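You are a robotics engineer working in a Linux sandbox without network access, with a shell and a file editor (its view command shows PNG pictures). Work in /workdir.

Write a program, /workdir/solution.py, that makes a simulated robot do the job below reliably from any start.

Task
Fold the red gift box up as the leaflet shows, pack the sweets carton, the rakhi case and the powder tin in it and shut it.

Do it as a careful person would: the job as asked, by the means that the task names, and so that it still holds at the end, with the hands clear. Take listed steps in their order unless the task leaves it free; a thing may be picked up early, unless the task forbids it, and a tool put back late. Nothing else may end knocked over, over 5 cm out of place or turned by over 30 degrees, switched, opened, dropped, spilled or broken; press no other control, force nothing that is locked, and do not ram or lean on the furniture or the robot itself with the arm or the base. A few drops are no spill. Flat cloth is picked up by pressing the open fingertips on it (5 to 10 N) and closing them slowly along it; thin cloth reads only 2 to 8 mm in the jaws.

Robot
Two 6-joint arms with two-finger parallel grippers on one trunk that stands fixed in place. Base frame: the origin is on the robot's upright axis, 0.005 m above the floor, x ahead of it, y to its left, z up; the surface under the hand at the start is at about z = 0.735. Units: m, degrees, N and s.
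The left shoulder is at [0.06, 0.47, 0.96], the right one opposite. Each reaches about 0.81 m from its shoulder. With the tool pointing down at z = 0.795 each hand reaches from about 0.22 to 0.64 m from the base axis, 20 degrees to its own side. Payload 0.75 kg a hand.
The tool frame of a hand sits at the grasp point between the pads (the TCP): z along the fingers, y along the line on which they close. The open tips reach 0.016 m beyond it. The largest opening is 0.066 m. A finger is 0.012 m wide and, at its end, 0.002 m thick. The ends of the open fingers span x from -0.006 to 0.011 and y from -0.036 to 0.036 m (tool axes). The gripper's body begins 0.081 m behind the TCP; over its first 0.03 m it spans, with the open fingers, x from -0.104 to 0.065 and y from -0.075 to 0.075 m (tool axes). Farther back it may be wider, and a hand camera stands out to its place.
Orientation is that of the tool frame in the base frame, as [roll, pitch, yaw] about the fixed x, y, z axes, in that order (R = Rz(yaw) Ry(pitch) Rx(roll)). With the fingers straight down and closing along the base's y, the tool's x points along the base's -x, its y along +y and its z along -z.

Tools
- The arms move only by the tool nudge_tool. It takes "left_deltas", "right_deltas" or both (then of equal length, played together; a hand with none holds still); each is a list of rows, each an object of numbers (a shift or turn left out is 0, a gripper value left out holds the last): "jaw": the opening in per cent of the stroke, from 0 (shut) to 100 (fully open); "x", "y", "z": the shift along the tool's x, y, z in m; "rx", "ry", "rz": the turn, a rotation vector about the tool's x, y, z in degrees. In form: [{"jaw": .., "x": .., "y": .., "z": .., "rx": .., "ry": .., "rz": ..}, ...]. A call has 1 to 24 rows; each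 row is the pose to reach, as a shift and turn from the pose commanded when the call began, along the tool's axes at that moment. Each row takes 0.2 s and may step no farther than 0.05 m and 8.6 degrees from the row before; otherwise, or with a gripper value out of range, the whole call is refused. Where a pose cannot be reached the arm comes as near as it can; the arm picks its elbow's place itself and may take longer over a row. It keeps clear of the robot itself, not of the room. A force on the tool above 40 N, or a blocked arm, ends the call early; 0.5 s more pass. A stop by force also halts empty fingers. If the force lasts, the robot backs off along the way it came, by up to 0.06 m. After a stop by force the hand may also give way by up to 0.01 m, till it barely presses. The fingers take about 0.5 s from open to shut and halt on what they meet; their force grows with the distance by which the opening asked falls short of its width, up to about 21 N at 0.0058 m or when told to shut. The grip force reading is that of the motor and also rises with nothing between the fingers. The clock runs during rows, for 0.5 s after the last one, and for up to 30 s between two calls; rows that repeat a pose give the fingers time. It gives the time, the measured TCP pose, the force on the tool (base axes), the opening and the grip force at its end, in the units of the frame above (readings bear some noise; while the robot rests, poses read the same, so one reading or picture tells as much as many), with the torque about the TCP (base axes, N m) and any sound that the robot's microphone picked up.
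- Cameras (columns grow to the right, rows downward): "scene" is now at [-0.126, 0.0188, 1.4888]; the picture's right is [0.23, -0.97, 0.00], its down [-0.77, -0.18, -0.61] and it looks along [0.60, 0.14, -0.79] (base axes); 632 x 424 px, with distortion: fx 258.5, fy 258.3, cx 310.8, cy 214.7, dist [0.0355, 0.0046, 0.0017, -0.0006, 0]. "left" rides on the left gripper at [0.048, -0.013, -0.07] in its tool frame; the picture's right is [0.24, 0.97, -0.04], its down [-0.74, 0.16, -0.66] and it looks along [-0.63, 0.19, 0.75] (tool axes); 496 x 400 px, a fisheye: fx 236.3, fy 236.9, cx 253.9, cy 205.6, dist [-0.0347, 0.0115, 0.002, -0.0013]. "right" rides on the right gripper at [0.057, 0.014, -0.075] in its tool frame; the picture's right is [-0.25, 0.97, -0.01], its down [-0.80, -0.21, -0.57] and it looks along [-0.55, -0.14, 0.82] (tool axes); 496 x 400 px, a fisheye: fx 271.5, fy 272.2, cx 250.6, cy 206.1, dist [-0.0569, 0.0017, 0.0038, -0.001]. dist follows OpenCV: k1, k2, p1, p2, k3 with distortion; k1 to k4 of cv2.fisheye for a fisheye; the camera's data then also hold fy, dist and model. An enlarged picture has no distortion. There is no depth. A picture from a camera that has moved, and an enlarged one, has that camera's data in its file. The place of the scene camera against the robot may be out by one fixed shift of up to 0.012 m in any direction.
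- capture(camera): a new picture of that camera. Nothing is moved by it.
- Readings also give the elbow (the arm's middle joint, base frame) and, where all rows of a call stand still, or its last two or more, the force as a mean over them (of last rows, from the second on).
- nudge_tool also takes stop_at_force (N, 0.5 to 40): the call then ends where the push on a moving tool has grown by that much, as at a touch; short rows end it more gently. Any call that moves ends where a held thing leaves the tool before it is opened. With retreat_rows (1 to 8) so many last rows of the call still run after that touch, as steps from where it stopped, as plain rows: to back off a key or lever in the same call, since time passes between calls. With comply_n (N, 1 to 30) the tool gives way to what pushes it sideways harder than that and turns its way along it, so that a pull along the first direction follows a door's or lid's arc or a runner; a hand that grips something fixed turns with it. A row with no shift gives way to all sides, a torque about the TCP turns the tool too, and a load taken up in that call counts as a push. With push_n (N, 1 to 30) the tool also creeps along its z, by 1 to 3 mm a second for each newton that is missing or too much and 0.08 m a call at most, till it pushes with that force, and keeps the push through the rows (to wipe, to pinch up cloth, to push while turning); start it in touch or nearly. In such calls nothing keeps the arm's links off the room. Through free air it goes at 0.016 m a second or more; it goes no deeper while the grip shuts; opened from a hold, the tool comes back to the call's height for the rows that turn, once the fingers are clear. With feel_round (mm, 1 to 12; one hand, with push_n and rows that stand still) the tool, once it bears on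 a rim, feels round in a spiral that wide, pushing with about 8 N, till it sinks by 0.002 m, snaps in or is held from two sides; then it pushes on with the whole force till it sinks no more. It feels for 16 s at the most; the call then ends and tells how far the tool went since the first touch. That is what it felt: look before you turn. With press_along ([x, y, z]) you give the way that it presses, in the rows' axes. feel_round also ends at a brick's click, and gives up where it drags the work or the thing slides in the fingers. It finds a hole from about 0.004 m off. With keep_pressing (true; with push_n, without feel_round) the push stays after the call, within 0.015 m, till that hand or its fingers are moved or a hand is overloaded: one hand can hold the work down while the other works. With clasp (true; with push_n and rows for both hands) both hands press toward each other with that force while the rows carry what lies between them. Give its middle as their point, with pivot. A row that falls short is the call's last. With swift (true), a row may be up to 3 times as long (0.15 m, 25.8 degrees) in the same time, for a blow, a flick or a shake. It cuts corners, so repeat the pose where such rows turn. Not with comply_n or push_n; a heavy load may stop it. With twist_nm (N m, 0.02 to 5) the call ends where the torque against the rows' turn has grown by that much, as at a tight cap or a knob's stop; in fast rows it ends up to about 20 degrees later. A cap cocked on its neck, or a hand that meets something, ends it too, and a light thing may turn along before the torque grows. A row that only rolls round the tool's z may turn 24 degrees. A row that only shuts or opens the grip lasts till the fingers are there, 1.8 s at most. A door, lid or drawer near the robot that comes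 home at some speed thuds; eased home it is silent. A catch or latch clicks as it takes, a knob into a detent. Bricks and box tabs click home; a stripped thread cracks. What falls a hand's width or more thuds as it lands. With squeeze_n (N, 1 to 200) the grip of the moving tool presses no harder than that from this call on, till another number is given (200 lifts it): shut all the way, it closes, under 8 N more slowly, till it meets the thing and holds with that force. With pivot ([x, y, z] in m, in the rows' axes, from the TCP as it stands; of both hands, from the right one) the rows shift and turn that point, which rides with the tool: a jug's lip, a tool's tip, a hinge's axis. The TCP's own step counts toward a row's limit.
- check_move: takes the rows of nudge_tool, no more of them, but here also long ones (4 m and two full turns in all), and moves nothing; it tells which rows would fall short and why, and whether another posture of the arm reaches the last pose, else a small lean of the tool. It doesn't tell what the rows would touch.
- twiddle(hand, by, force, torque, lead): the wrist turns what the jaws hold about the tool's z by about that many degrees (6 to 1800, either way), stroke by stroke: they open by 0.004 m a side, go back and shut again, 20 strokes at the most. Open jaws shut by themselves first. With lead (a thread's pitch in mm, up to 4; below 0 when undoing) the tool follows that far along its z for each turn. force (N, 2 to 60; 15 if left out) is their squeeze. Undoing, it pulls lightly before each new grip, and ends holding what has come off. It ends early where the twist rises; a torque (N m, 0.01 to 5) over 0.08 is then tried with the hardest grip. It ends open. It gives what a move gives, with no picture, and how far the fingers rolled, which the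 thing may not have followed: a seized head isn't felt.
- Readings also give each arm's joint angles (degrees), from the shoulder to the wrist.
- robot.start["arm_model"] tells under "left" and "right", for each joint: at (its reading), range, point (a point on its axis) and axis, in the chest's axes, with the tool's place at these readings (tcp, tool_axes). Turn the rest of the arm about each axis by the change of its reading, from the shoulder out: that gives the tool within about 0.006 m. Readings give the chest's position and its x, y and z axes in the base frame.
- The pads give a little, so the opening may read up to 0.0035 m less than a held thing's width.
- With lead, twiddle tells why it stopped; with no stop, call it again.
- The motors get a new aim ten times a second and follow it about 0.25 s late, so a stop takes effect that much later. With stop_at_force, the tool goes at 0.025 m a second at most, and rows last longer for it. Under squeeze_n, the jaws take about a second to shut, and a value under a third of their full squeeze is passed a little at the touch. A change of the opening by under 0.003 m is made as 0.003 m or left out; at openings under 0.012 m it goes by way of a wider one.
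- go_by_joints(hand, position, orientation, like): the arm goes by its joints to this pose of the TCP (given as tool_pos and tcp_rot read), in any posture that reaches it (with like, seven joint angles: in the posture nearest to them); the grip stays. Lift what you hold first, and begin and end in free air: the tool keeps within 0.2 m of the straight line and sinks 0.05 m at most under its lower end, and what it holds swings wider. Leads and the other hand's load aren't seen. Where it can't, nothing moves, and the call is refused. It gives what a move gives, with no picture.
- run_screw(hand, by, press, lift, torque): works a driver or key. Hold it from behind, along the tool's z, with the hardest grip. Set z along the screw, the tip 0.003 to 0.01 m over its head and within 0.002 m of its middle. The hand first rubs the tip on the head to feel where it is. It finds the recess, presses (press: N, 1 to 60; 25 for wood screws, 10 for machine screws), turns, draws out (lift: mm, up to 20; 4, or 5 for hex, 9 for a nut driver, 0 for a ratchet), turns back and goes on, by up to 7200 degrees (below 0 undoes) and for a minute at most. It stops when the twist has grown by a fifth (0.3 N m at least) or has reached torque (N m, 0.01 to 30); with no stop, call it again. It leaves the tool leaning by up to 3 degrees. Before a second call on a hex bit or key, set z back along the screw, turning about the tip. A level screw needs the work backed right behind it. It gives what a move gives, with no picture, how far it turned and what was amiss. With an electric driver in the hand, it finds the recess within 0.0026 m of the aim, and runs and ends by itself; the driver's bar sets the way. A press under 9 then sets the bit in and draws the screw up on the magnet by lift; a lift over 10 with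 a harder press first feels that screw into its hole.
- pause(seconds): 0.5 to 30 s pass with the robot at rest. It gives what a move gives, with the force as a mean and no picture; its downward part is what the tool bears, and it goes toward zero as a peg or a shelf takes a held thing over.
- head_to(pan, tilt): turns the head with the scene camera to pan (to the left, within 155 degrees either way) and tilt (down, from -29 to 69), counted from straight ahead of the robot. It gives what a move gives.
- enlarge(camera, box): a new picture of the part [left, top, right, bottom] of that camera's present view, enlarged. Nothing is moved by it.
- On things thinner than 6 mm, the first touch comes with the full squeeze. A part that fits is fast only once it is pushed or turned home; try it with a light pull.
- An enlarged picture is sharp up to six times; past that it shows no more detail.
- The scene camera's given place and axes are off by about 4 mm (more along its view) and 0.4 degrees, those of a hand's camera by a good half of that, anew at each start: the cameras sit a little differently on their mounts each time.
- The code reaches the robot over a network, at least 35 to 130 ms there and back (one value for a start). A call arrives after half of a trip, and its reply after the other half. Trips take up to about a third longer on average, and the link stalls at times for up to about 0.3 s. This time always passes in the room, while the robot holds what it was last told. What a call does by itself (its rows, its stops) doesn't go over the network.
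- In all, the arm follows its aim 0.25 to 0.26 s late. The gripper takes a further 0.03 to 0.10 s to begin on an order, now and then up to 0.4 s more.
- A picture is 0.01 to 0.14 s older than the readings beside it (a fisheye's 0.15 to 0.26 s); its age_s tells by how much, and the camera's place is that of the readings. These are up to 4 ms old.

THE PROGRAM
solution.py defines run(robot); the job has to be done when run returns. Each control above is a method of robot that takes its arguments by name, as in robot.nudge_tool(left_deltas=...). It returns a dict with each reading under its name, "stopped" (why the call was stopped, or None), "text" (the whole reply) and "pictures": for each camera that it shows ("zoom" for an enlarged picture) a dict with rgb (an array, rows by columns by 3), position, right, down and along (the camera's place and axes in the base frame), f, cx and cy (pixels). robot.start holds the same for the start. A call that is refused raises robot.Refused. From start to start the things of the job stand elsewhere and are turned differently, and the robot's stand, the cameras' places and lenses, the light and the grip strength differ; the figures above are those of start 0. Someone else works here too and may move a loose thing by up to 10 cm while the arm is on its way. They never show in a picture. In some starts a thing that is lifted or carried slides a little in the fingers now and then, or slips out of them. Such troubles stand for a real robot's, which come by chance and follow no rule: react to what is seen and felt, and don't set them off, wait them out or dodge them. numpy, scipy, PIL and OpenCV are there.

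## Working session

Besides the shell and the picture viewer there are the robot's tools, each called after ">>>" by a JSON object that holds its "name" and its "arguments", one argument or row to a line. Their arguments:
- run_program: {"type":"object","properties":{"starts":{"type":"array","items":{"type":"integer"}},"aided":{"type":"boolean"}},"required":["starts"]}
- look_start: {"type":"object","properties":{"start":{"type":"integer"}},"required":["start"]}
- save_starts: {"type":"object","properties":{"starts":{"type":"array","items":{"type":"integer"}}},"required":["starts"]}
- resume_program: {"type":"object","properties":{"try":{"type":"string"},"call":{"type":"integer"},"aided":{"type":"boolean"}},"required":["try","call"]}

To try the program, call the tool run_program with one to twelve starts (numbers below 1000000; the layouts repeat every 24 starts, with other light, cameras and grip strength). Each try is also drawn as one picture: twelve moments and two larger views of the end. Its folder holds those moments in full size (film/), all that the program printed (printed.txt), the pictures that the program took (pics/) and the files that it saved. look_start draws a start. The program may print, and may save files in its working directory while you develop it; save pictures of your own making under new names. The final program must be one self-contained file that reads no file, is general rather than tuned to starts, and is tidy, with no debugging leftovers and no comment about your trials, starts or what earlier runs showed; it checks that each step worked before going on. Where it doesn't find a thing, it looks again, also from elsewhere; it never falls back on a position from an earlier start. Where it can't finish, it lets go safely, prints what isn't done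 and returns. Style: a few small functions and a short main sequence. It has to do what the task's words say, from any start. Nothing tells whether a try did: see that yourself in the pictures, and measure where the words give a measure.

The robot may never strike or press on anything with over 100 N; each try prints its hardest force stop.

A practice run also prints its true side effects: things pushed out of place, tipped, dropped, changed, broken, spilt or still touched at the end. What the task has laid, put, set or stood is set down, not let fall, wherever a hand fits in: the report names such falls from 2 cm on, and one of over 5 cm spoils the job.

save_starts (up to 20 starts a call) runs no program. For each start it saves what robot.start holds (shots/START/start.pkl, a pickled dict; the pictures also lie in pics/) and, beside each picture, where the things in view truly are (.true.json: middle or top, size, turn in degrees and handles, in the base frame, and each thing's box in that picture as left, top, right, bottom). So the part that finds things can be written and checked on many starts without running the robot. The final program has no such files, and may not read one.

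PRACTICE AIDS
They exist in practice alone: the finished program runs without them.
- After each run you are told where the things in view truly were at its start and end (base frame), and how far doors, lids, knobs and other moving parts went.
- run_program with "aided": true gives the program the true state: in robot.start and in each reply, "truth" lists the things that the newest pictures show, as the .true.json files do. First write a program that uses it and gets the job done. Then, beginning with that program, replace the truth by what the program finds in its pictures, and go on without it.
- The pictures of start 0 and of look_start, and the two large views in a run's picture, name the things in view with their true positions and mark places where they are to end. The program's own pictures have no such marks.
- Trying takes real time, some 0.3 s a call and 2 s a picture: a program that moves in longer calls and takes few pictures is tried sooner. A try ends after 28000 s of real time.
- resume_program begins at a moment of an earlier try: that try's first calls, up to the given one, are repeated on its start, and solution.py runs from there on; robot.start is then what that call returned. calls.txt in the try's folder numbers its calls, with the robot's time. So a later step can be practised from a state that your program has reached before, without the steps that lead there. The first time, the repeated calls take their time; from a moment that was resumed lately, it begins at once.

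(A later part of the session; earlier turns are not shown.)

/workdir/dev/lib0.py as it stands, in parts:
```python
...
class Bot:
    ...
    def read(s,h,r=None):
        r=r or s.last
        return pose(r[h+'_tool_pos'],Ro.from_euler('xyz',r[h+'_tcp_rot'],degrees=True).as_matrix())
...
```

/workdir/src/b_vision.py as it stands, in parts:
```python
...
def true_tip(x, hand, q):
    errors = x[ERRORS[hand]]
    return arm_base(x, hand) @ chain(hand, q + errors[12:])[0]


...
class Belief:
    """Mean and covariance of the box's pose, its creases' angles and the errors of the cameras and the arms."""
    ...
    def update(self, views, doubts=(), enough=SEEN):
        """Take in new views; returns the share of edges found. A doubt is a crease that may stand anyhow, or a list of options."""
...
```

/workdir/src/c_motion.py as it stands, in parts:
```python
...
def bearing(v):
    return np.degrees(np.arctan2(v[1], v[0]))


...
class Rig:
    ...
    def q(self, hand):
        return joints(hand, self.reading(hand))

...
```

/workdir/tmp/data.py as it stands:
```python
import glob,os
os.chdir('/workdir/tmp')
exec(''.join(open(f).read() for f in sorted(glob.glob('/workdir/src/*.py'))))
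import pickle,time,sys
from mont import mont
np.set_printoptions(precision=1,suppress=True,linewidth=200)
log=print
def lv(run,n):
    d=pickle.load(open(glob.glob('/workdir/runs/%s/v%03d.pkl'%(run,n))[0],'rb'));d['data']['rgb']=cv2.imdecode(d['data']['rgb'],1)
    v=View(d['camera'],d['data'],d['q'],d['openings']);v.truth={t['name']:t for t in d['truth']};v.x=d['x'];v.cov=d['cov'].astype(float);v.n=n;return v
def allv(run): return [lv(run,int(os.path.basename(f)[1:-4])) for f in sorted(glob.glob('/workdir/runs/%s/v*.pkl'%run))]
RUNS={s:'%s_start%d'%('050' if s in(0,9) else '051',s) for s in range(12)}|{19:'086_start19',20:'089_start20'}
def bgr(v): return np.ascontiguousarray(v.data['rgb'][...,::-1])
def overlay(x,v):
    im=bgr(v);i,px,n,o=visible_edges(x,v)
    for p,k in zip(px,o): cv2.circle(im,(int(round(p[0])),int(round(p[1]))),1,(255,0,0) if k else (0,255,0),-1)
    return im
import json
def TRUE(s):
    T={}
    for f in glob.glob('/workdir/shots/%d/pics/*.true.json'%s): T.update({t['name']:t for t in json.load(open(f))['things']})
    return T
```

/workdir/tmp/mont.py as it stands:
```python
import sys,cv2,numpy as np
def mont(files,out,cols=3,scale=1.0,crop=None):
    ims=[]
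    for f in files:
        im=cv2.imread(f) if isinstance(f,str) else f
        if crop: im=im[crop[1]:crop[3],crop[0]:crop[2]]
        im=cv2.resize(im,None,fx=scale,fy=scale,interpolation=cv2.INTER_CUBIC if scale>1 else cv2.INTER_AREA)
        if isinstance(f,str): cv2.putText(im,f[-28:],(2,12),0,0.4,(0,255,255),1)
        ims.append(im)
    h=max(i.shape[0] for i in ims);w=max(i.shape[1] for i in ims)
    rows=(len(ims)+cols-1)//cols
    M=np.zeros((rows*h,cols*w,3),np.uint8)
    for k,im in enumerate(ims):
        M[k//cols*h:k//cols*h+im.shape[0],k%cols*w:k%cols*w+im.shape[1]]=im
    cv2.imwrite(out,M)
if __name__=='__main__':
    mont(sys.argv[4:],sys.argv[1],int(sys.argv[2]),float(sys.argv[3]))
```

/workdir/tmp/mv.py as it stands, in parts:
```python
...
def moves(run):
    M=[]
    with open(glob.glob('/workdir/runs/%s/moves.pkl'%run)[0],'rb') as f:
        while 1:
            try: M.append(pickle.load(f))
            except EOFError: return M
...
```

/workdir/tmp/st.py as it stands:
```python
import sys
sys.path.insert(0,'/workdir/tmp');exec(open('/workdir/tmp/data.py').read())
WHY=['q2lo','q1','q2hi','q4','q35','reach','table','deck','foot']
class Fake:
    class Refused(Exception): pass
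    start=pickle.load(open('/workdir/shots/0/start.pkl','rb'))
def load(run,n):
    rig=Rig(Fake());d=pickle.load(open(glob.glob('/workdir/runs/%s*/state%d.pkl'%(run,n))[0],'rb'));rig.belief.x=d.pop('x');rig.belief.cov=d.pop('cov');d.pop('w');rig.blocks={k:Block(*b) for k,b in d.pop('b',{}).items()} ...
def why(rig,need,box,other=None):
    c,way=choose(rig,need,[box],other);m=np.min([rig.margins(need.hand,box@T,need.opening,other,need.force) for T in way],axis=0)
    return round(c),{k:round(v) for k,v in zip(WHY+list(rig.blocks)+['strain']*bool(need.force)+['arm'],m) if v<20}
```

>>> {"name": "run_program", "arguments": {
  "starts": [726,727,728,729,730,731]
}}

```text
start 726: the program ran to its end; ended at 1742 s after 966 calls; force stops 0; side effects: none; picture: runs/121_start726/film.png
truly, at the start (base frame, m): red gift box middle [0.384, -0.212, 0.733], turned 138.0 degrees; sweets carton middle [0.593, 0.073, 0.751], turned 70.0 degrees; red gift box inside top [0.383, -0.212, 0.734], turned 138.0 degrees; rakhi case middle [0.523, 0.11, 0.751], turned -126.0 degrees; powder tin middle [0.441, 0.155, 0.751], turned -73.0 degrees; red gift box front wall middle [0.451, -0.136, 0.733], turned to -0.0 degrees (shut 90.0, open 0.0); red gift box right side middle [0.296, -0.134, 0.733], turned to 0.0 degrees (shut 90.0, open 0.0); red gift box back wall middle [0.317, -0.287, 0.733], turned to -0.0 degrees (shut 90.0, open 0.0); red gift box wall top middle [0.47, -0.115, 0.733], turned to -0.0 degrees (shut 90.0, open 0.0); red gift box right front ear middle [0.364, -0.058, 0.733], turned to -0.0 degrees (shut 90.0, open 0.0); red gift box left side middle [0.471, -0.29, 0.733], turned to -0.0 degrees (shut 90.0, open 0.0); red gift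 box right back ear middle [0.23, -0.209, 0.733], turned to 0.0 degrees (shut 90.0, open 0.0); red gift box inner wall middle [0.488, -0.094, 0.733], turned to -0.0 degrees (shut 90.0, open 0.0); red gift box left front ear middle [0.538, -0.214, 0.733], turned to -0.0 degrees (shut 90.0, open 0.0); red gift box left back ear middle [0.404, -0.364, 0.733], turned to 0.0 degrees (shut 90.0, open 0.0); red gift box lid middle [0.252, -0.359, 0.733], turned to 0.0 degrees (shut 90.0, open 0.0)
truly, at the end (base frame, m): red gift box middle [0.357, -0.258, 0.733], turned -179.0 degrees; sweets carton middle [0.358, -0.295, 0.744], turned -179.0 degrees; red gift box inside top [0.357, -0.259, 0.734], turned -179.0 degrees; rakhi case middle [0.323, -0.234, 0.744], turned 92.0 degrees; powder tin middle [0.392, -0.232, 0.744], turned -162.0 degrees; red gift box right back ear middle [0.295, -0.332, 0.759], turned to 89.6 degrees (shut 90.0, open 0.0); red gift box back wall middle [0.359, -0.333, 0.759], turned to 88.0 degrees (shut 90.0, open 0.0); red gift box left back ear middle [0.422, -0.329, 0.759], turned to 89.6 degrees (shut 90.0, open 0.0); red gift box lid middle [0.357, -0.263, 0.785], turned to 92.2 degrees (shut 90.0, open 0.0); red gift box right lid wing middle [0.269, -0.262, 0.765], turned to 88.9 degrees (shut 90.0, open 0.0); red gift box right side middle [0.266, -0.26, 0.759], turned to 89.2 degrees (shut 90.0, open 0.0)
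truly, parts that move: red gift box front wall turns from 90 (shut) to 0 (open) degrees: -0 at the start, -3.8 to 90.6 on the way, 89.5 at the end; red gift box right side turns from 90 (shut) to 0 (open) degrees: 0 at the start, 0 to 145.5 on the way, 89.2 at the end; red gift box back wall turns from 90 (shut) to 0 (open) degrees: -0 at the start, -2.5 to 90.5 on the way, 88 at the end; red gift box wall top turns from 90 (shut) to 0 (open) degrees: -0 at the start, -4.3 to 91 on the way, 89.9 at the end; red gift box right front ear turns from 90 (shut) to 0 (open) degrees: -0 at the start, -17.8 to 140.1 on the way, 89.6 at the end; red gift box left side turns from 90 (shut) to 0 (open) degrees: -0 at the start, -0 to 143.3 on the way, 89.2 at the end; red gift box right back ear turns from 90 (shut) to 0 (open) degrees: 0 at the start, -17.8 to 142.7 on the way, 89.6 at the end; red gift box inner wall turns from 90 (shut) to 0 (open) degrees: -0 at the start, -1.4 to 125.8 on the way, 89.3 at the end
The box is folded, packed and shut.

start 727: the program ran to its end; ended at 979 s after 520 calls; force stops 0; side effects: none; picture: runs/121_start727/film.png
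truly, at the start (base frame, m): red gift box middle [0.375, -0.298, 0.74], turned -165.0 degrees; sweets carton middle [0.41, 0.031, 0.757], turned -66.0 degrees; red gift box inside top [0.375, -0.299, 0.741], turned -165.0 degrees; rakhi case middle [0.503, -0.005, 0.757], turned 169.0 degrees; powder tin middle [0.579, -0.024, 0.758], turned 164.0 degrees; red gift box back wall middle [0.401, -0.395, 0.74], turned to -0.0 degrees (shut 90.0, open 0.0); red gift box lid middle [0.427, -0.489, 0.74], turned to 0.0 degrees (shut 90.0, open 0.0); red gift box right back ear middle [0.288, -0.425, 0.74], turned to 0.0 degrees (shut 90.0, open 0.0); red gift box right lid wing middle [0.324, -0.52, 0.74], turned to 0.0 degrees (shut 90.0, open 0.0); red gift box left back ear middle [0.514, -0.364, 0.74], turned to 0.0 degrees (shut 90.0, open 0.0); red gift box left lid wing middle [0.532, -0.464, 0.74], turned to 0.0 degrees (shut 90.0, open 0.0); red gift box lid flap middle [0.451, -0.578, 0.74], turned to 0.0 degrees (shut 90.0, open 0.0); red gift box right side middle [0.262, -0.329, 0.74], turned to 0.0 degrees (shut 90.0, open 0.0); red gift box left side middle [0.488, -0.267, 0.74], turned to -0.0 degrees (shut 90.0, open 0.0); small project board middle [0.498, 0.011, 0.743], turned 78.0 degrees; gift box leaflet middle [0.711, -0.398, 0.872], turned -95.0 degrees
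truly, at the end (base frame, m): red gift box middle [0.375, -0.274, 0.74], turned 172.0 degrees; sweets carton middle [0.41, 0.031, 0.757], turned -66.0 degrees; red gift box inside top [0.375, -0.275, 0.741], turned 172.0 degrees; rakhi case middle [0.503, -0.005, 0.757], turned 169.0 degrees; powder tin middle [0.579, -0.024, 0.758], turned 164.0 degrees; red gift box lid flap middle [0.336, -0.562, 0.74], turned to -0.0 degrees (shut 90.0, open 0.0); red gift box right lid wing middle [0.241, -0.459, 0.74], turned to 0.2 degrees (shut 90.0, open 0.0); red gift box lid middle [0.348, -0.47, 0.74], turned to 0.0 degrees (shut 90.0, open 0.0); red gift box right back ear middle [0.267, -0.36, 0.765], turned to -0.6 degrees (shut 90.0, open 0.0); red gift box left lid wing middle [0.455, -0.488, 0.741], turned to 1.2 degrees (shut 90.0, open 0.0); red gift box back wall middle [0.362, -0.374, 0.74], turned to -0.0 degrees (shut 90.0, open 0.0); red gift box left back ear middle [0.456, -0.386, 0.765], turned to -1.1 degrees (shut 90.0, open 0.0); red gift box right side middle [0.281, -0.261, 0.766], turned to 80.7 degrees (shut 90.0, open 0.0)
truly, parts that move: red gift box back wall turns from 90 (shut) to 0 (open) degrees: -0 at the start, -0.4 to 2.2 on the way, -0 at the end; red gift box lid turns from 90 (shut) to 0 (open) degrees: 0 at the start, 0 to 0.2 on the way, 0 at the end; red gift box right back ear turns from 90 (shut) to 0 (open) degrees: 0 at the start, -5.1 to 0 on the way, -0.6 at the end; red gift box right lid wing turns from 90 (shut) to 0 (open) degrees: 0 at the start, 0 to 0.2 on the way, 0.2 at the end; red gift box left back ear turns from 90 (shut) to 0 (open) degrees: 0 at the start, -7 to 0.2 on the way, -1.1 at the end; red gift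 box left lid wing turns from 90 (shut) to 0 (open) degrees: 0 at the start, 0 to 1.4 on the way, 1.2 at the end; red gift box lid flap turns from 90 (shut) to 0 (open) degrees: 0 at the start, 0 to 0 on the way, -0 at the end; red gift box right side turns from 90 (shut) to 0 (open) degrees: 0 at the start, 0 to 144.9 on the way, 80.7 at the end
Stopped because the inner wall doesn't roll over. Not done: raise and lock the front wall; turn the back ears in; raise the back wall and crease the lid; pack the gifts; shut the lid

start 728: the program ran to its end; ended at 1141 s after 623 calls; force stops 0; side effects: none; picture: runs/121_start728/film.png
truly, at the start (base frame, m): red gift box middle [0.395, -0.198, 0.748], turned 165.0 degrees; sweets carton middle [0.522, 0.153, 0.766], turned 173.0 degrees; red gift box inside top [0.394, -0.199, 0.749], turned 165.0 degrees; rakhi case middle [0.484, 0.073, 0.766], turned 62.0 degrees; powder tin middle [0.455, 0.012, 0.767], turned 75.0 degrees; small project board middle [0.491, 0.072, 0.753], turned -25.0 degrees; red gift box right front ear middle [0.307, -0.071, 0.748], turned to -0.0 degrees (shut 90.0, open 0.0); red gift box inner wall middle [0.434, -0.046, 0.748], turned to -0.0 degrees (shut 90.0, open 0.0); red gift box wall top middle [0.427, -0.073, 0.748], turned to -0.0 degrees (shut 90.0, open 0.0); red gift box front wall middle [0.42, -0.101, 0.748], turned to -0.0 degrees (shut 90.0, open 0.0); red gift box right side middle [0.281, -0.169, 0.748], turned to -0.0 degrees (shut 90.0, open 0.0); red gift box right back ear middle [0.257, -0.266, 0.748], turned to 0.0 degrees (shut 90.0, open 0.0); red gift box left front ear middle [0.533, -0.129, 0.748], turned to -0.0 degrees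 (shut 90.0, open 0.0); red gift box back wall middle [0.369, -0.296, 0.748], turned to 0.0 degrees (shut 90.0, open 0.0); red gift box right lid wing middle [0.24, -0.366, 0.748], turned to -0.0 degrees (shut 90.0, open 0.0); red gift box left side middle [0.508, -0.227, 0.748], turned to 0.0 degrees (shut 90.0, open 0.0)
truly, at the end (base frame, m): red gift box middle [0.353, -0.256, 0.748], turned -178.0 degrees; sweets carton middle [0.352, -0.295, 0.759], turned 1.0 degrees; red gift box inside top [0.353, -0.258, 0.749], turned -178.0 degrees; rakhi case middle [0.318, -0.228, 0.758], turned -178.0 degrees; powder tin middle [0.387, -0.228, 0.759], turned 121.0 degrees; red gift box right back ear middle [0.292, -0.331, 0.774], turned to 89.5 degrees (shut 90.0, open 0.0); red gift box back wall middle [0.356, -0.332, 0.774], turned to 87.7 degrees (shut 90.0, open 0.0); red gift box left back ear middle [0.419, -0.326, 0.774], turned to 89.5 degrees (shut 90.0, open 0.0); red gift box lid middle [0.353, -0.262, 0.8], turned to 92.2 degrees (shut 90.0, open 0.0); red gift box right lid wing middle [0.265, -0.262, 0.78], turned to 89.1 degrees (shut 90.0, open 0.0); red gift box right side middle [0.261, -0.26, 0.774], turned to 89.2 degrees (shut 90.0, open 0.0)
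truly, parts that move: red gift box right front ear turns from 90 (shut) to 0 (open) degrees: -0 at the start, -10.8 to 142.8 on the way, 89.6 at the end; red gift box inner wall turns from 90 (shut) to 0 (open) degrees: -0 at the start, -6.2 to 127.5 on the way, 89.4 at the end; red gift box wall top turns from 90 (shut) to 0 (open) degrees: -0 at the start, -4.2 to 90.8 on the way, 89.8 at the end; red gift box front wall turns from 90 (shut) to 0 (open) degrees: -0 at the start, -0.5 to 90.6 on the way, 89.5 at the end; red gift box right side turns from 90 (shut) to 0 (open) degrees: -0 at the start, -0 to 143 on the way, 89.2 at the end; red gift box right back ear turns from 90 (shut) to 0 (open) degrees: 0 at the start, -10.7 to 142.5 on the way, 89.5 at the end; red gift box left front ear turns from 90 (shut) to 0 (open) degrees: -0 at the start, -12 to 142.4 on the way, 89.6 at the end; red gift box back wall turns from 90 (shut) to 0 (open) degrees: 0 at the start, -2.2 to 88.7 on the way, 87.7 at the end
The box is folded, packed and shut.

start 729: the program ran to its end; ended at 1329 s after 737 calls; force stops 0; side effects: none; picture: runs/121_start729/film.png
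truly, at the start (base frame, m): red gift box middle [0.404, -0.358, 0.746], turned 167.0 degrees; sweets carton middle [0.528, 0.078, 0.764], turned 127.0 degrees; red gift box inside top [0.404, -0.359, 0.747], turned 167.0 degrees; rakhi case middle [0.475, 0.009, 0.763], turned -14.0 degrees; powder tin middle [0.44, -0.053, 0.764], turned -19.0 degrees; red gift box right side middle [0.289, -0.332, 0.746], turned to -0.0 degrees (shut 90.0, open 0.0); red gift box back wall middle [0.382, -0.456, 0.746], turned to -0.0 degrees (shut 90.0, open 0.0); red gift box right back ear middle [0.268, -0.43, 0.746], turned to 0.0 degrees (shut 90.0, open 0.0); red gift box front wall middle [0.426, -0.259, 0.746], turned to -0.0 degrees (shut 90.0, open 0.0); red gift box right front ear middle [0.312, -0.233, 0.746], turned to -0.0 degrees (shut 90.0, open 0.0); red gift box wall top middle [0.432, -0.232, 0.746], turned to -0.0 degrees (shut 90.0, open 0.0); red gift box inner wall middle [0.438, -0.204, 0.746], turned to -0.0 degrees (shut 90.0, open 0.0); red gift box left side middle [0.518, -0.383, 0.746], turned to -0.0 degrees (shut 90.0, open 0.0); red gift box left back ear middle [0.496, -0.481, 0.746], turned to 0.0 degrees (shut 90.0, open 0.0); red gift box lid middle [0.361, -0.551, 0.746], turned to 0.0 degrees (shut 90.0, open 0.0); red gift box right lid wing middle [0.255, -0.531, 0.746], turned to 0.0 degrees (shut 90.0, open 0.0)
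truly, at the end (base frame, m): red gift box middle [0.37, -0.245, 0.746], turned -172.0 degrees; sweets carton middle [0.373, -0.281, 0.756], turned 8.0 degrees; red gift box inside top [0.371, -0.247, 0.747], turned -172.0 degrees; rakhi case middle [0.333, -0.221, 0.755], turned 9.0 degrees; powder tin middle [0.401, -0.214, 0.757], turned -100.0 degrees; red gift box right back ear middle [0.318, -0.326, 0.772], turned to 89.5 degrees (shut 90.0, open 0.0); red gift box back wall middle [0.381, -0.32, 0.772], turned to 87.8 degrees (shut 90.0, open 0.0); red gift box right lid wing middle [0.284, -0.26, 0.777], turned to 88.8 degrees (shut 90.0, open 0.0); red gift box right side middle [0.28, -0.258, 0.772], turned to 89.3 degrees (shut 90.0, open 0.0); red gift box left back ear middle [0.443, -0.308, 0.772], turned to 89.5 degrees (shut 90.0, open 0.0); red gift box lid middle [0.371, -0.251, 0.797], turned to 92.6 degrees (shut 90.0, open 0.0)
truly, parts that move: red gift box right side turns from 90 (shut) to 0 (open) degrees: -0 at the start, -0 to 142.8 on the way, 89.3 at the end; red gift box back wall turns from 90 (shut) to 0 (open) degrees: -0 at the start, -2.1 to 90.5 on the way, 87.8 at the end; red gift box right back ear turns from 90 (shut) to 0 (open) degrees: 0 at the start, -10.4 to 142.1 on the way, 89.5 at the end; red gift box front wall turns from 90 (shut) to 0 (open) degrees: -0 at the start, -1.5 to 92.3 on the way, 89.5 at the end; red gift box right front ear turns from 90 (shut) to 0 (open) degrees: -0 at the start, -10.4 to 142.3 on the way, 89.6 at the end; red gift box wall top turns from 90 (shut) to 0 (open) degrees: -0 at the start, -5.9 to 90.8 on the way, 90.3 at the end; red gift box inner wall turns from 90 (shut) to 0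 (open) degrees: -0 at the start, -13.5 to 106.7 on the way, 88.9 at the end; red gift box left side turns from 90 (shut) to 0 (open) degrees: -0 at the start, -0 to 143.2 on the way, 89.3 at the end
The box is folded, packed and shut.

start 730: the program ran to its end; ended at 1080 s after 572 calls; force stops 0; side effects: none; picture: runs/121_start730/film.png
truly, at the start (base frame, m): red gift box middle [0.421, -0.148, 0.747], turned 169.0 degrees; sweets carton middle [0.375, 0.169, 0.766], turned 19.0 degrees; red gift box inside top [0.421, -0.149, 0.748], turned 169.0 degrees; rakhi case middle [0.344, 0.253, 0.765], turned -124.0 degrees; powder tin middle [0.402, 0.34, 0.766], turned 52.0 degrees; red gift box right front ear middle [0.326, -0.026, 0.747], turned to -0.0 degrees (shut 90.0, open 0.0); red gift box right side middle [0.306, -0.126, 0.747], turned to -0.0 degrees (shut 90.0, open 0.0); small project board middle [0.372, 0.255, 0.751], turned 173.0 degrees; red gift box front wall middle [0.44, -0.049, 0.747], turned to -0.0 degrees (shut 90.0, open 0.0); red gift box wall top middle [0.446, -0.021, 0.747], turned to -0.0 degrees (shut 90.0, open 0.0); red gift box inner wall middle [0.451, 0.006, 0.747], turned to -0.0 degrees (shut 90.0, open 0.0); red gift box right back ear middle [0.288, -0.224, 0.747], turned to 0.0 degrees (shut 90.0, open 0.0); red gift box back wall middle [0.403, -0.247, 0.747], turned to -0.0 degrees (shut 90.0, open 0.0); red gift box left front ear middle [0.555, -0.07, 0.747], turned to -0.0 degrees (shut 90.0, open 0.0); red gift box left side middle [0.536, -0.17, 0.747], turned to -0.0 degrees (shut 90.0, open 0.0); red gift box left back ear middle [0.517, -0.268, 0.747], turned to 0.0 degrees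 (shut 90.0, open 0.0)
truly, at the end (base frame, m): red gift box middle [0.359, -0.247, 0.747], turned -176.0 degrees; sweets carton middle [0.362, -0.282, 0.758], turned -177.0 degrees; red gift box inside top [0.359, -0.248, 0.748], turned -176.0 degrees; rakhi case middle [0.329, -0.221, 0.758], turned -86.0 degrees; powder tin middle [0.395, -0.221, 0.759], turned -35.0 degrees; red gift box right back ear middle [0.301, -0.324, 0.773], turned to 89.5 degrees (shut 90.0, open 0.0); red gift box back wall middle [0.364, -0.323, 0.773], turned to 87.7 degrees (shut 90.0, open 0.0); red gift box left back ear middle [0.427, -0.315, 0.773], turned to 89.5 degrees (shut 90.0, open 0.0); red gift box right lid wing middle [0.272, -0.255, 0.779], turned to 88.9 degrees (shut 90.0, open 0.0); small project board middle [0.372, 0.255, 0.751], turned 173.0 degrees; red gift box lid middle [0.36, -0.253, 0.799], turned to 92.2 degrees (shut 90.0, open 0.0); red gift box right side middle [0.268, -0.253, 0.773], turned to 89.4 degrees (shut 90.0, open 0.0)
truly, parts that move: red gift box right front ear turns from 90 (shut) to 0 (open) degrees: -0 at the start, -3.4 to 142.6 on the way, 89.6 at the end; red gift box right side turns from 90 (shut) to 0 (open) degrees: -0 at the start, -0 to 139.2 on the way, 89.4 at the end; red gift box front wall turns from 90 (shut) to 0 (open) degrees: -0 at the start, -1.9 to 90.8 on the way, 89.5 at the end; red gift box wall top turns from 90 (shut) to 0 (open) degrees: -0 at the start, -4.3 to 92 on the way, 90.6 at the end; red gift box inner wall turns from 90 (shut) to 0 (open) degrees: -0 at the start, -0 to 126 on the way, 88.6 at the end; red gift box right back ear turns from 90 (shut) to 0 (open) degrees: 0 at the start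, -3.4 to 142.6 on the way, 89.5 at the end; red gift box back wall turns from 90 (shut) to 0 (open) degrees: -0 at the start, -2.3 to 89.9 on the way, 87.7 at the end; red gift box left front ear turns from 90 (shut) to 0 (open) degrees: -0 at the start, -10.2 to 142.9 on the way, 89.6 at the end
The box is folded, packed and shut.

start 731: the program ran to its end; ended at 1290 s after 712 calls; force stops 0; side effects: none; picture: runs/121_start731/film.png
truly, at the start (base frame, m): red gift box middle [0.451, -0.262, 0.744], turned 173.0 degrees; sweets carton middle [0.429, 0.033, 0.763], turned 103.0 degrees; red gift box inside top [0.451, -0.263, 0.745], turned 173.0 degrees; rakhi case middle [0.51, 0.068, 0.761], turned -8.0 degrees; powder tin middle [0.581, 0.034, 0.762], turned 107.0 degrees; red gift box right side middle [0.334, -0.248, 0.744], turned to -0.0 degrees (shut 90.0, open 0.0); red gift box back wall middle [0.439, -0.362, 0.744], turned to -0.0 degrees (shut 90.0, open 0.0); red gift box front wall middle [0.462, -0.162, 0.744], turned to -0.0 degrees (shut 90.0, open 0.0); red gift box right back ear middle [0.323, -0.347, 0.744], turned to 0.0 degrees (shut 90.0, open 0.0); red gift box wall top middle [0.466, -0.133, 0.744], turned to -0.0 degrees (shut 90.0, open 0.0); red gift box right front ear middle [0.347, -0.147, 0.744], turned to -0.0 degrees (shut 90.0, open 0.0); red gift box left side middle [0.567, -0.275, 0.744], turned to -0.0 degrees (shut 90.0, open 0.0); red gift box inner wall middle [0.469, -0.106, 0.744], turned to -0.0 degrees (shut 90.0, open 0.0); red gift box left back ear middle [0.555, -0.374, 0.744], turned to 0.0 degrees (shut 90.0, open 0.0); red gift box left front ear middle [0.578, -0.174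, 0.744], turned to -0.0 degrees (shut 90.0, open 0.0); red gift box lid middle [0.428, -0.458, 0.744], turned to 0.0 degrees (shut 90.0, open 0.0)
truly, at the end (base frame, m): red gift box middle [0.377, -0.253, 0.744], turned -179.0 degrees; sweets carton middle [0.378, -0.29, 0.755], turned -179.0 degrees; red gift box inside top [0.377, -0.255, 0.745], turned -179.0 degrees; rakhi case middle [0.345, -0.226, 0.753], turned -91.0 degrees; powder tin middle [0.413, -0.229, 0.754], turned -117.0 degrees; red gift box right back ear middle [0.314, -0.327, 0.77], turned to 89.5 degrees (shut 90.0, open 0.0); red gift box back wall middle [0.378, -0.329, 0.77], turned to 87.6 degrees (shut 90.0, open 0.0); red gift box left back ear middle [0.441, -0.325, 0.77], turned to 89.5 degrees (shut 90.0, open 0.0); red gift box right lid wing middle [0.289, -0.256, 0.777], turned to 89.2 degrees (shut 90.0, open 0.0); red gift box lid middle [0.377, -0.259, 0.797], turned to 91.6 degrees (shut 90.0, open 0.0); red gift box right side middle [0.285, -0.255, 0.77], turned to 89.2 degrees (shut 90.0, open 0.0)
truly, parts that move: red gift box right side turns from 90 (shut) to 0 (open) degrees: -0 at the start, -0 to 143.5 on the way, 89.2 at the end; red gift box back wall turns from 90 (shut) to 0 (open) degrees: -0 at the start, -2.4 to 89.8 on the way, 87.6 at the end; red gift box front wall turns from 90 (shut) to 0 (open) degrees: -0 at the start, -0.9 to 92.4 on the way, 89.5 at the end; red gift box right back ear turns from 90 (shut) to 0 (open) degrees: 0 at the start, -11.8 to 142.5 on the way, 89.5 at the end; red gift box wall top turns from 90 (shut) to 0 (open) degrees: -0 at the start, -4.3 to 90.1 on the way, 88.7 at the end; red gift box right front ear turns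 from 90 (shut) to 0 (open) degrees: -0 at the start, -11.9 to 141.7 on the way, 89.6 at the end; red gift box left side turns from 90 (shut) to 0 (open) degrees: -0 at the start, -0 to 140.8 on the way, 89.2 at the end; red gift box inner wall turns from 90 (shut) to 0 (open) degrees: -0 at the start, -7.8 to 125.6 on the way, 90.5 at the end
The box is folded, packed and shut.
```

```bash
cd /workdir; cat > tmp/cs <<'E'
#!/bin/bash
# cs run a b : compact calls
python3 - $1 $2 $3 <<'P'
import sys
L=[l.split() for l in open('/workdir/runs/%s/calls.txt'%sys.argv[1]) if l[0].isdigit()];a,b=map(int,sys.argv[2:4]);o=[]
for p,l in zip(L,L[1:]):
    if a<=int(l[0])<=b:
        d=float(l[1])-float(p[1]);o.append({'nud':'%.1f'%d,'enl':'[%s]Z'%l[0],'cap':'C','go_':'HOME','pau':'P','hea':'H'}[l[3][:3]])
print(' '.join(o))
P
E
chmod +x tmp/cs; tmp/cs 121_start727 230 520; ls runs/121_start727/pics | grep png | awk -F_ '$1>260' | sed 's/.png//' | tr '\n' ' '; echo; grep -n go_by runs/121_start72[689]/calls.txt runs/121_start73*/calls.txt | awk -F'[/: ]' '{printf "%s:%s ", substr($2,10),$5}'
```

```text
1.3 [231]Z C 4.5 1.2 [235]Z C 1.5 3.3 3.7 2.0 P 2.8 1.4 1.3 [245]Z C 6.0 1.2 6.0 [250]Z C 1.5 1.4 3.2 5.2 1.3 1.2 2.3 1.3 1.2 2.8 [262]Z 4.5 [264]Z C 1.1 1.4 3.9 3.0 P 1.7 1.4 1.4 [274]Z C 7.9 4.9 [278]Z C 1.5 1.4 1.8 1.3 1.4 [285]Z C 4.6 [288]Z C 1.1 0.8 1.1 1.8 5.2 [295]Z C 5.6 1.7 3.0 [300]Z C 1.0 0.8 2.1 2.3 1.3 1.2 4.0 HOME 1.2 5.4 HOME [313]Z 6.2 [315]Z C 8.2 5.4 [319]Z C 1.1 1.4 5.0 [324]Z C 4.5 1.2 1.1 1.2 3.2 HOME 1.3 5.4 HOME [335]Z C [337]Z 6.5 [339]Z C 8.8 7.4 [343]Z C 1.6 1.4 1.8 1.3 1.4 [350]Z C 4.6 [353]Z C 1.2 1.0 1.7 3.9 4.3 [360]Z C 5.5 1.0 2.2 1.2 1.1 3.0 HOME 1.2 4.2 3.6 HOME [373]Z 6.6 [375]Z C 8.1 7.5 [379]Z C 1.6 1.5 1.8 1.3 1.4 [386]Z C 4.6 [389]Z C 1.1 1.0 0.9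 1.0 1.6 5.0 [397]Z C 5.6 1.1 1.8 1.2 1.2 3.1 HOME 1.1 5.6 0.8 HOME [410]Z 6.4 [412]Z C 8.5 7.5 [416]Z C 1.5 1.4 1.8 1.4 1.3 [423]Z C 4.6 [426]Z C 1.1 1.0 0.8 1.7 3.9 4.3 [434]Z C 5.6 1.5 2.0 1.2 1.2 3.1 HOME 1.1 4.2 3.6 1.0 HOME [448]Z 5.8 [450]Z C 7.6 7.4 [454]Z C 1.5 1.4 1.8 1.3 1.4 [461]Z C 4.6 [464]Z C 1.1 1.4 3.8 4.3 [470]Z C 5.5 1.6 2.2 1.2 1.2 3.1 HOME 1.1 4.2 3.6 1.0 HOME [484]Z 6.2 [486]Z C 7.8 7.4 [490]Z C 1.5 1.4 1.7 1.4 1.4 [497]Z C 4.7 [500]Z C 1.1 1.0 1.6 4.0 4.3 [507]Z C 5.6 1.1 2.2 1.2 1.2 3.2 HOME 1.1 4.2 3.6 1.0 HOME
266_zoom 267_right 270_zoom 271_right 281_zoom 282_right 287_zoom 288_right 299_zoom 302_zoom 303_right 312_zoom 313_left 317_zoom 318_right 324_zoom 325_right 327_zoom 328_right 335_zoom 336_left 340_zoom 341_right 354_zoom 356_zoom 357_right 360_zoom 361_right 365_zoom 366_left 377_zoom 378_scene 379_zoom 381_zoom 382_right 385_zoom 386_right 392_zoom 393_right 396_zoom 397_right 403_zoom 404_left 417_zoom 419_zoom 420_right 423_zoom 424_right 430_zoom 431_right 433_zoom 434_right 442_zoom 443_left 455_zoom 458_zoom 459_right 462_zoom 463_right 469_zoom 470_right 472_zoom 473_right 481_zoom 482_left 495_zoom 497_zoom 498_right 502_zoom 503_right 509_zoom 510_right 512_zoom 513_right 518_zoom 519_left 533_zoom 535_zoom 536_right 539_zoom 540_right 546_zoom 547_right 549_zoom 550_right 557_zoom 558_left 
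726:1 726:2 726:352 726:432 726:433 726:824 726:966 728:1 728:2 728:64 728:96 728:170 728:171 728:623 729:1 729:2 729:34 729:35 729:67 729:68 729:100 729:101 729:133 729:134 729:166 729:167 729:737 730:1 730:2 730:572 731:1 731:2 731:712 
```

```bash
cd /workdir && P=runs/121_start727/pics; python3 tmp/mont.py tmp/m.png 3 0.95 $P/312_zoom.png $P/335_zoom.png $P/340_zoom.png $P/341_right.png $P/354_zoom.png $P/365_zoom.png $P/379_zoom.png $P/403_zoom.png $P/417_zoom.png
```

```text
(no output)
```

View /workdir/tmp/m.png

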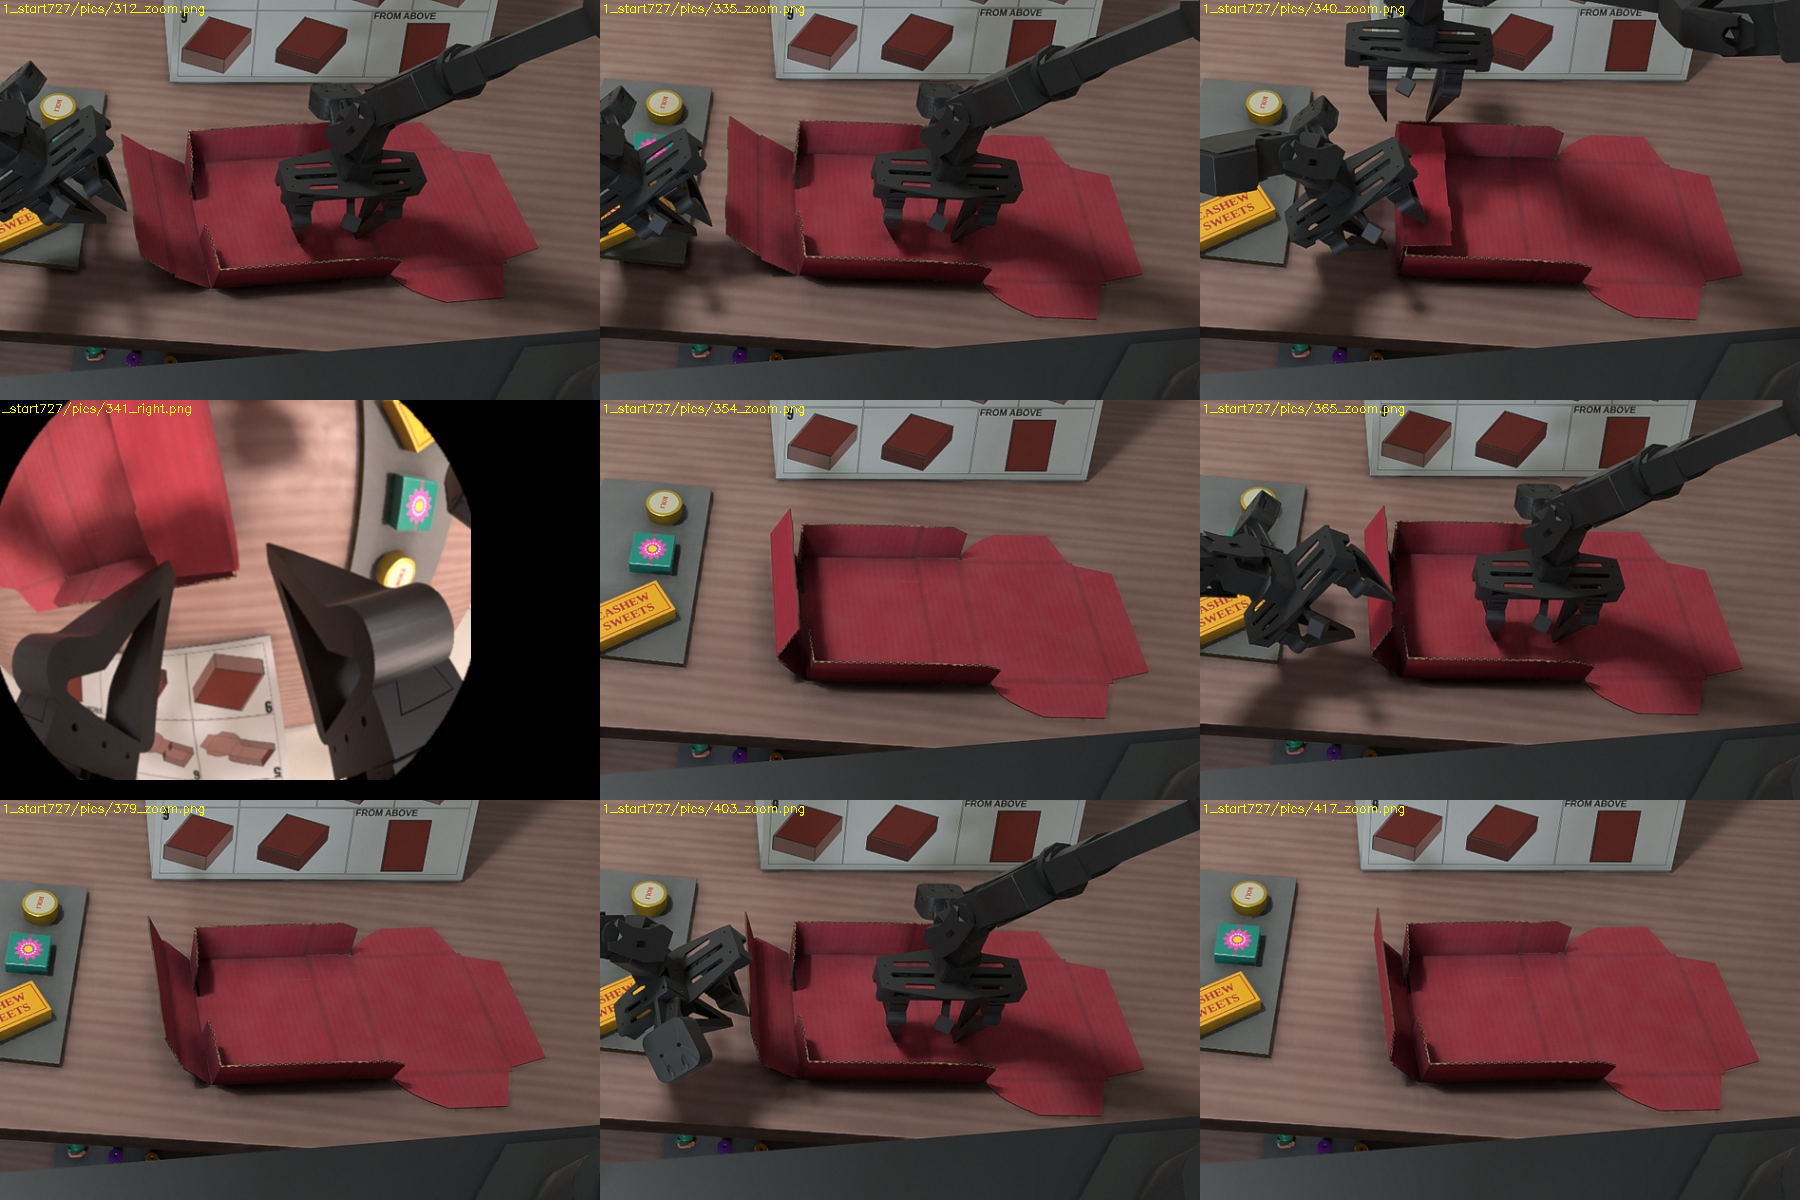

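```bash
cd /workdir; cat > tmp/l2.py <<'E'
import pickle,glob,numpy as np,os
exec(open('/workdir/tmp/st.py').read());os.chdir('/workdir')
for d in sorted(glob.glob('runs/*/moves.pkl')):
    r=d.split('/')[1]
    if int(r[:3])<82: continue
    M=[];f=open(d,'rb')
    while 1:
        try: M.append(pickle.load(f))
        except EOFError: break
    ss=sorted(int(s.split('state')[-1][:-4]) for s in glob.glob(f'runs/{r}/state*.pkl'))
    for i,(m,nx) in enumerate(zip(M,M[1:])):
        if 'roll_inner_wall' in m['fn'] and m['h']=='left' and nx['h']=='right' and 'pinch_inner_wall' in nx['fn']:
            s=[k for k in ss if k>m['n']][0];x=pickle.load(open(f'runs/{r}/state{s}.pkl','rb'))['x'];b=Belief();b.x=x;T={};P={}
            for j in s-1,s:
                with suppress(IndexError): T.update({q[13:]:w.get('now') for q,w in lv(r,j).truth.items()})
            p=[k for k in ss if k<m['n']][-1]
            for j in p-1,p:
                with suppress(IndexError): P.update({q[13:]:w.get('now') for q,w in lv(r,j).truth.items()})
            t=[k for k in M[i:] if k['h']=='right' and k['n']>s and 'settle' not in k['fn']][1]
            lag=lambda m:(inv(b.box)@(true_tip(x,m['h'],m['q'])-true_tip(x,m['h'],m['aim'])))[:3,3]
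            A=inv(b.box)@true_tip(x,'left',m['aim'])
            print(r[:3],r[9:],*[P.get(k) for k in('front wall','wall top','inner wall')],'->',*[T.get(k) for k in('front wall','wall top','inner wall','left front ear','right front ear','left side','right side')],'L',lag(m),np.round(m['r']['force']),'x%+.0f'%A[0,0],'az%.0f'%bearing(A[:3,2]),'R',lag(t),round(t['r']['force'][2]))
E
python3 tmp/l2.py; grep "^ \. l" runs/120_start487/log.txt
```

```text
082 10 35.5 4.9 11.2 -> 89.4 15.8 99.6 89.5 90.4 83.8 84.3 L [ 1.6 -6.4 12.2] [ 3. -4.  9.] x-1 az-78 R [-0.5 -0.1  0.6] 4
082 3 36.5 0.9 14.4 -> 89.7 9.9 103.5 89.7 89.5 83.9 83.6 L [ 4.  -7.  11.7] [ 2. -7.  8.] x-1 az-78 R [-0.2  1.4  1.5] 6
082 4 37.3 0.6 15.7 -> 89.3 11.2 107.0 89.5 89.5 84.4 84.4 L [ 2.9 -4.1  8.7] [ 5. -6.  8.] x-1 az-78 R [ 0.2 -0.6 -1.8] 3
083 1 37.7 0.8 14.8 -> 87.8 10.7 96.9 89.3 89.3 83.7 83.7 L [ 2.  -5.3 12.3] [ 3. -5.  9.] x-1 az-66 R [-1.1 -2.4 -1.7] 5
083 10 35.6 -0.2 14.5 -> 89.6 10.1 97.3 89.5 89.5 83.1 83.1 L [ 4.2 -7.5 12.1] [ 3. -6.  8.] x-1 az-78 R [0.  1.5 3.6] 7
083 11 34.8 0.0 16.2 -> 84.3 11.2 93.5 88.9 88.8 85.3 84.0 L [ 2.  -3.7 11.6] [ 11. -18.  -3.] x-1 az-78 R [-0.4  1.1  2.2] 5
083 5 37.0 0.8 15.1 -> 88.1 16.6 94.5 89.3 89.3 84.0 84.0 L [-0.1 -5.1  9.3] [  7. -18.  -2.] x+1 az-66 R [1.  1.1 3.3] 6
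083 7 35.1 0.1 16.4 -> 85.4 11.2 94.3 89.0 88.9 84.2 84.0 L [ 3.7 -4.8 10.6] [  9. -16.   1.] x-1 az-78 R [0.9 1.  0.6] 6
083 8 34.9 0.2 16.4 -> 86.5 11.2 99.6 89.1 89.1 84.7 84.7 L [ 2.3 -4.1  9.6] [ 10. -16.   1.] x-1 az-78 R [-0.1  1.1  3.2] 6
086 19 36.3 -0.1 13.9 -> 85.6 11.6 98.8 89.0 89.0 84.9 84.9 L [ 3.7 -4.4  9.4] [ 0. -1.  6.] x-1 az-66 R [-0.8  0.1  1.2] 6
090 20 35.1 0.7 15.8 -> 86.8 11.1 100.4 89.2 89.2 84.7 84.7 L [ 2.6 -5.3  9.1] [ 2. -6.  6.] x-1 az-78 R [0.2 0.2 1.8] 5
090 21 34.2 0.5 18.1 -> 89.7 11.4 110.4 89.6 89.6 84.6 84.6 L [ 0.8 -2.2  8.2] [ 3. -6.  7.] x-1 az-78 R [-1.7  1.3  0.6] 4
091 29 35.1 0.7 17.0 -> 89.8 19.3 76.5 94.3 95.7 82.8 82.9 L [ 2.8 -5.9 15.5] [  5. -17.  -0.] x+1 az-66 R [0.8 2.3 2.7] 7
091 30 37.6 0.8 14.1 -> 87.2 10.4 99.3 89.2 89.2 84.2 84.2 L [ 3.8 -4.7 11.1] [ 6. -8.  6.] x-1 az-78 R [0.1 1.7 1.9] 4
091 32 36.3 0.8 15.0 -> 86.2 11.6 93.2 89.1 89.0 84.6 83.7 L [ 1.7 -3.8 11.2] [  6. -13.  -1.] x-1 az-78 R [-2.5  0.9  2. ] 7
091 33 34.6 1.2 2.0 -> 85.1 60.9 27.9 89.0 91.1 85.2 85.0 L [ 4.4 -4.4 15.3] [  9. -18.  -2.] x-1 az-78 R [-1.8  0.1  1.7] 7
091 43 36.6 0.0 14.1 -> 86.6 11.1 98.8 89.1 89.1 84.5 84.5 L [ 2.9 -4.7  9.4] [ 3. -5.  6.] x-1 az-78 R [-0.9  0.2 -0.3] 5
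091 44 35.9 0.2 14.7 -> 87.2 10.9 101.4 89.2 89.2 84.6 84.6 L [ 2.3 -5.2 10.4] [ 3. -5.  8.] x-1 az-78 R [-1.2  2.   0. ] 5
101 487 36.2 1.3 14.4 -> 88.7 11.2 85.4 89.4 89.4 83.5 82.3 L [ 1.8 -3.1 13.6] [  9. -16.  -2.] x-1 az-78 R [-0.7  0.4  2.7] 11
101 488 36.7 0.9 15.3 -> 86.8 13.3 94.1 89.1 89.1 84.0 84.0 L [ 0.7 -3.3 11. ] [ 10. -16.  -3.] x-1 az-78 R [-0.8  1.2  2.3] 6
101 500 36.8 0.5 13.8 -> 89.2 10.9 99.7 89.5 89.5 83.6 83.6 L [ 1.9 -6.6 10.9] [ 2. -2.  8.] x-1 az-66 R [0.4 0.2 0.9] 4
119 487 36.2 1.3 14.4 -> 86.7 12.7 87.8 89.1 89.0 83.4 82.9 L [ 3.1 -3.3 13.5] [  9. -18.  -2.] x-1 az-78 R [ 0.1 -0.3  0.1] 6
119 487 51.7 40.7 71.0 -> 88.7 39.4 94.2 89.5 89.5 85.7 85.7 L [ 2.9 -2.   2.4] [  6. -10.   3.] x-1 az-78 R [-0.8  0.   1.1] 4
120 487 50.6 1.5 47.1 -> 78.8 8.9 93.4 87.9 87.9 83.7 83.7 L [ 1.7 -7.4 17.6] [  8. -17.   2.] x+1 az-78 R [ 2.6 -0.3  1.9] 6
 . l [-60.  146.2  68.5] [-63.2 161.5  55.4] w20.4 F0.1 [ 0 -1  4] lag1
 . l [-59.7 135.7  65.8] [-63.7 154.8  49.4] w25.6 F0.2 [-7 10  3] lag1
 . l [-57.2 107.1  83.6] [-65.2 145.8  50.3] w51.7 F0.0 [-7 11  3] lag1
 . l [-56.   84.   88.8] [-64.1 122.7  55.6] w51.7 F0.0 [-7 13  2] lag2
 . l [-56.2  66.4  86.4] [-64.4 105.2  53.2] w51.7 F0.1 [-7 14  3] lag2
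 . l [-56.   51.8  75.1] [-64.1  90.6  41.7] w51.9 F0.2 [-7 13  3] lag3
 . l [-55.9  48.9  63.7] [-64.1  87.6  30.1] w51.9 F0.1 [-6 13  6] lag4
 . l [-56.3  47.   62.1] [-64.3  85.5  27.6] w52.3 F2.2 [ 1 -3  8] lag11
 . l [-56.5  48.3  60.7] [-64.2  86.7  25.7] w52.5 F3.3 [  8 -17   2] lag19
```

```bash
cd /workdir; cat > solution.py <<'E'
def run(robot):
    T={}
    for z in robot.enlarge(camera='scene',box=[270,160,420,260]),robot.capture(camera='left'),robot.capture(camera='right'):
        T.update({t['name'][13:]:t['now'] for t in z['truth'] if 'now' in t and any(k in t['name'] for k in('front','top','inner','side'))})
    print(T,robot.start['left_force'],robot.start['right_force'],robot.start['right_tool_pos'])
E
cp solution.py tmp/probe.py
```

```text
(no output)
```

>>> {"name": "resume_program", "arguments": {
  "try": "121_start727",
  "call": 304,
  "aided": true
}}

```text
start 727: the program ran to its end; ended at 554 s after 3 calls; force stops 0; side effects: gift inner is still touched; picture: runs/122_start727/film.png
truly, at the start (base frame, m): red gift box middle [0.375, -0.298, 0.74], turned -165.0 degrees; sweets carton middle [0.41, 0.031, 0.757], turned -66.0 degrees; red gift box inside top [0.375, -0.299, 0.741], turned -165.0 degrees; rakhi case middle [0.503, -0.005, 0.757], turned 169.0 degrees; powder tin middle [0.579, -0.024, 0.758], turned 164.0 degrees; red gift box back wall middle [0.401, -0.395, 0.74], turned to -0.0 degrees (shut 90.0, open 0.0); red gift box lid middle [0.427, -0.489, 0.74], turned to 0.0 degrees (shut 90.0, open 0.0); red gift box right back ear middle [0.288, -0.425, 0.74], turned to 0.0 degrees (shut 90.0, open 0.0); red gift box right lid wing middle [0.324, -0.52, 0.74], turned to 0.0 degrees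 (shut 90.0, open 0.0); red gift box left back ear middle [0.514, -0.364, 0.74], turned to 0.0 degrees (shut 90.0, open 0.0); red gift box left lid wing middle [0.532, -0.464, 0.74], turned to 0.0 degrees (shut 90.0, open 0.0); red gift box lid flap middle [0.451, -0.578, 0.74], turned to 0.0 degrees (shut 90.0, open 0.0); red gift box right side middle [0.262, -0.329, 0.74], turned to 0.0 degrees (shut 90.0, open 0.0); red gift box left side middle [0.488, -0.267, 0.74], turned to -0.0 degrees (shut 90.0, open 0.0); small project board middle [0.498, 0.011, 0.743], turned 78.0 degrees; gift box leaflet middle [0.711, -0.398, 0.872], turned -95.0 degrees
truly, at the end (base frame, m): red gift box middle [0.404, -0.244, 0.74], turned 172.0 degrees; sweets carton middle [0.41, 0.031, 0.757], turned -66.0 degrees; red gift box inside top [0.403, -0.245, 0.741], turned 172.0 degrees; rakhi case middle [0.503, -0.005, 0.757], turned 169.0 degrees; powder tin middle [0.579, -0.024, 0.758], turned 164.0 degrees; red gift box right front ear middle [0.348, -0.168, 0.769], turned to 98.9 degrees (shut 90.0, open 0.0); red gift box wall top middle [0.414, -0.17, 0.795], turned to 14.4 degrees (shut 90.0, open 0.0); red gift box front wall middle [0.414, -0.169, 0.766], turned to 89.4 degrees (shut 90.0, open 0.0); red gift box inner wall middle [0.41, -0.195, 0.794], turned to 83.3 degrees (shut 90.0, open 0.0); red gift box left side middle [0.497, -0.256, 0.766], turned to 83.3 degrees (shut 90.0, open 0.0); red gift box right side middle [0.31, -0.231, 0.766], turned to 83.4 degrees (shut 90.0, open 0.0); red gift box left back ear middle [0.484, -0.355, 0.766], turned to -1.1 degrees (shut 90.0, open 0.0); red gift box right back ear middle [0.297, -0.33, 0.766], turned to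 -0.6 degrees (shut 90.0, open 0.0); red gift box back wall middle [0.39, -0.343, 0.74], turned to 0.0 degrees (shut 90.0, open 0.0); small project board middle [0.498, 0.011, 0.743], turned 78.0 degrees; red gift box left lid wing middle [0.483, -0.457, 0.741], turned to 1.3 degrees (shut 90.0, open 0.0)
truly, parts that move: red gift box back wall turns from 90 (shut) to 0 (open) degrees: -0 at the start, -0.4 to 2.2 on the way, 0 at the end; red gift box lid turns from 90 (shut) to 0 (open) degrees: 0 at the start, 0 to 0.1 on the way, 0 at the end; red gift box right back ear turns from 90 (shut) to 0 (open) degrees: 0 at the start, -5.1 to 0 on the way, -0.6 at the end; red gift box right lid wing turns from 90 (shut) to 0 (open) degrees: 0 at the start, 0 to 0.2 on the way, 0.2 at the end; red gift box left back ear turns from 90 (shut) to 0 (open) degrees: 0 at the start, -7 to 0.2 on the way, -1.1 at the end; red gift box left lid wing turns from 90 (shut) to 0 (open) degrees: 0 at the start, 0 to 1.4 on the way, 1.3 at the end; red gift box lid flap turns from 90 (shut) to 0 (open) degrees: 0 at the start, 0 to 0 on the way, 0 at the end; red gift box right side turns from 90 (shut) to 0 (open) degrees: 0 at the start, 0 to 144.9 on the way, 83.4 at the end
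{'right front ear': 98.9, 'left front ear': 98.0, 'wall top': 14.4, 'front wall': 89.4, 'inner wall': 83.2, 'left side': 83.3, 'right side': 83.4} [2.3, -3.5, 3.9] [-2.6, -2.0, 21.5] [0.4775, -0.1756, 0.8123]
```

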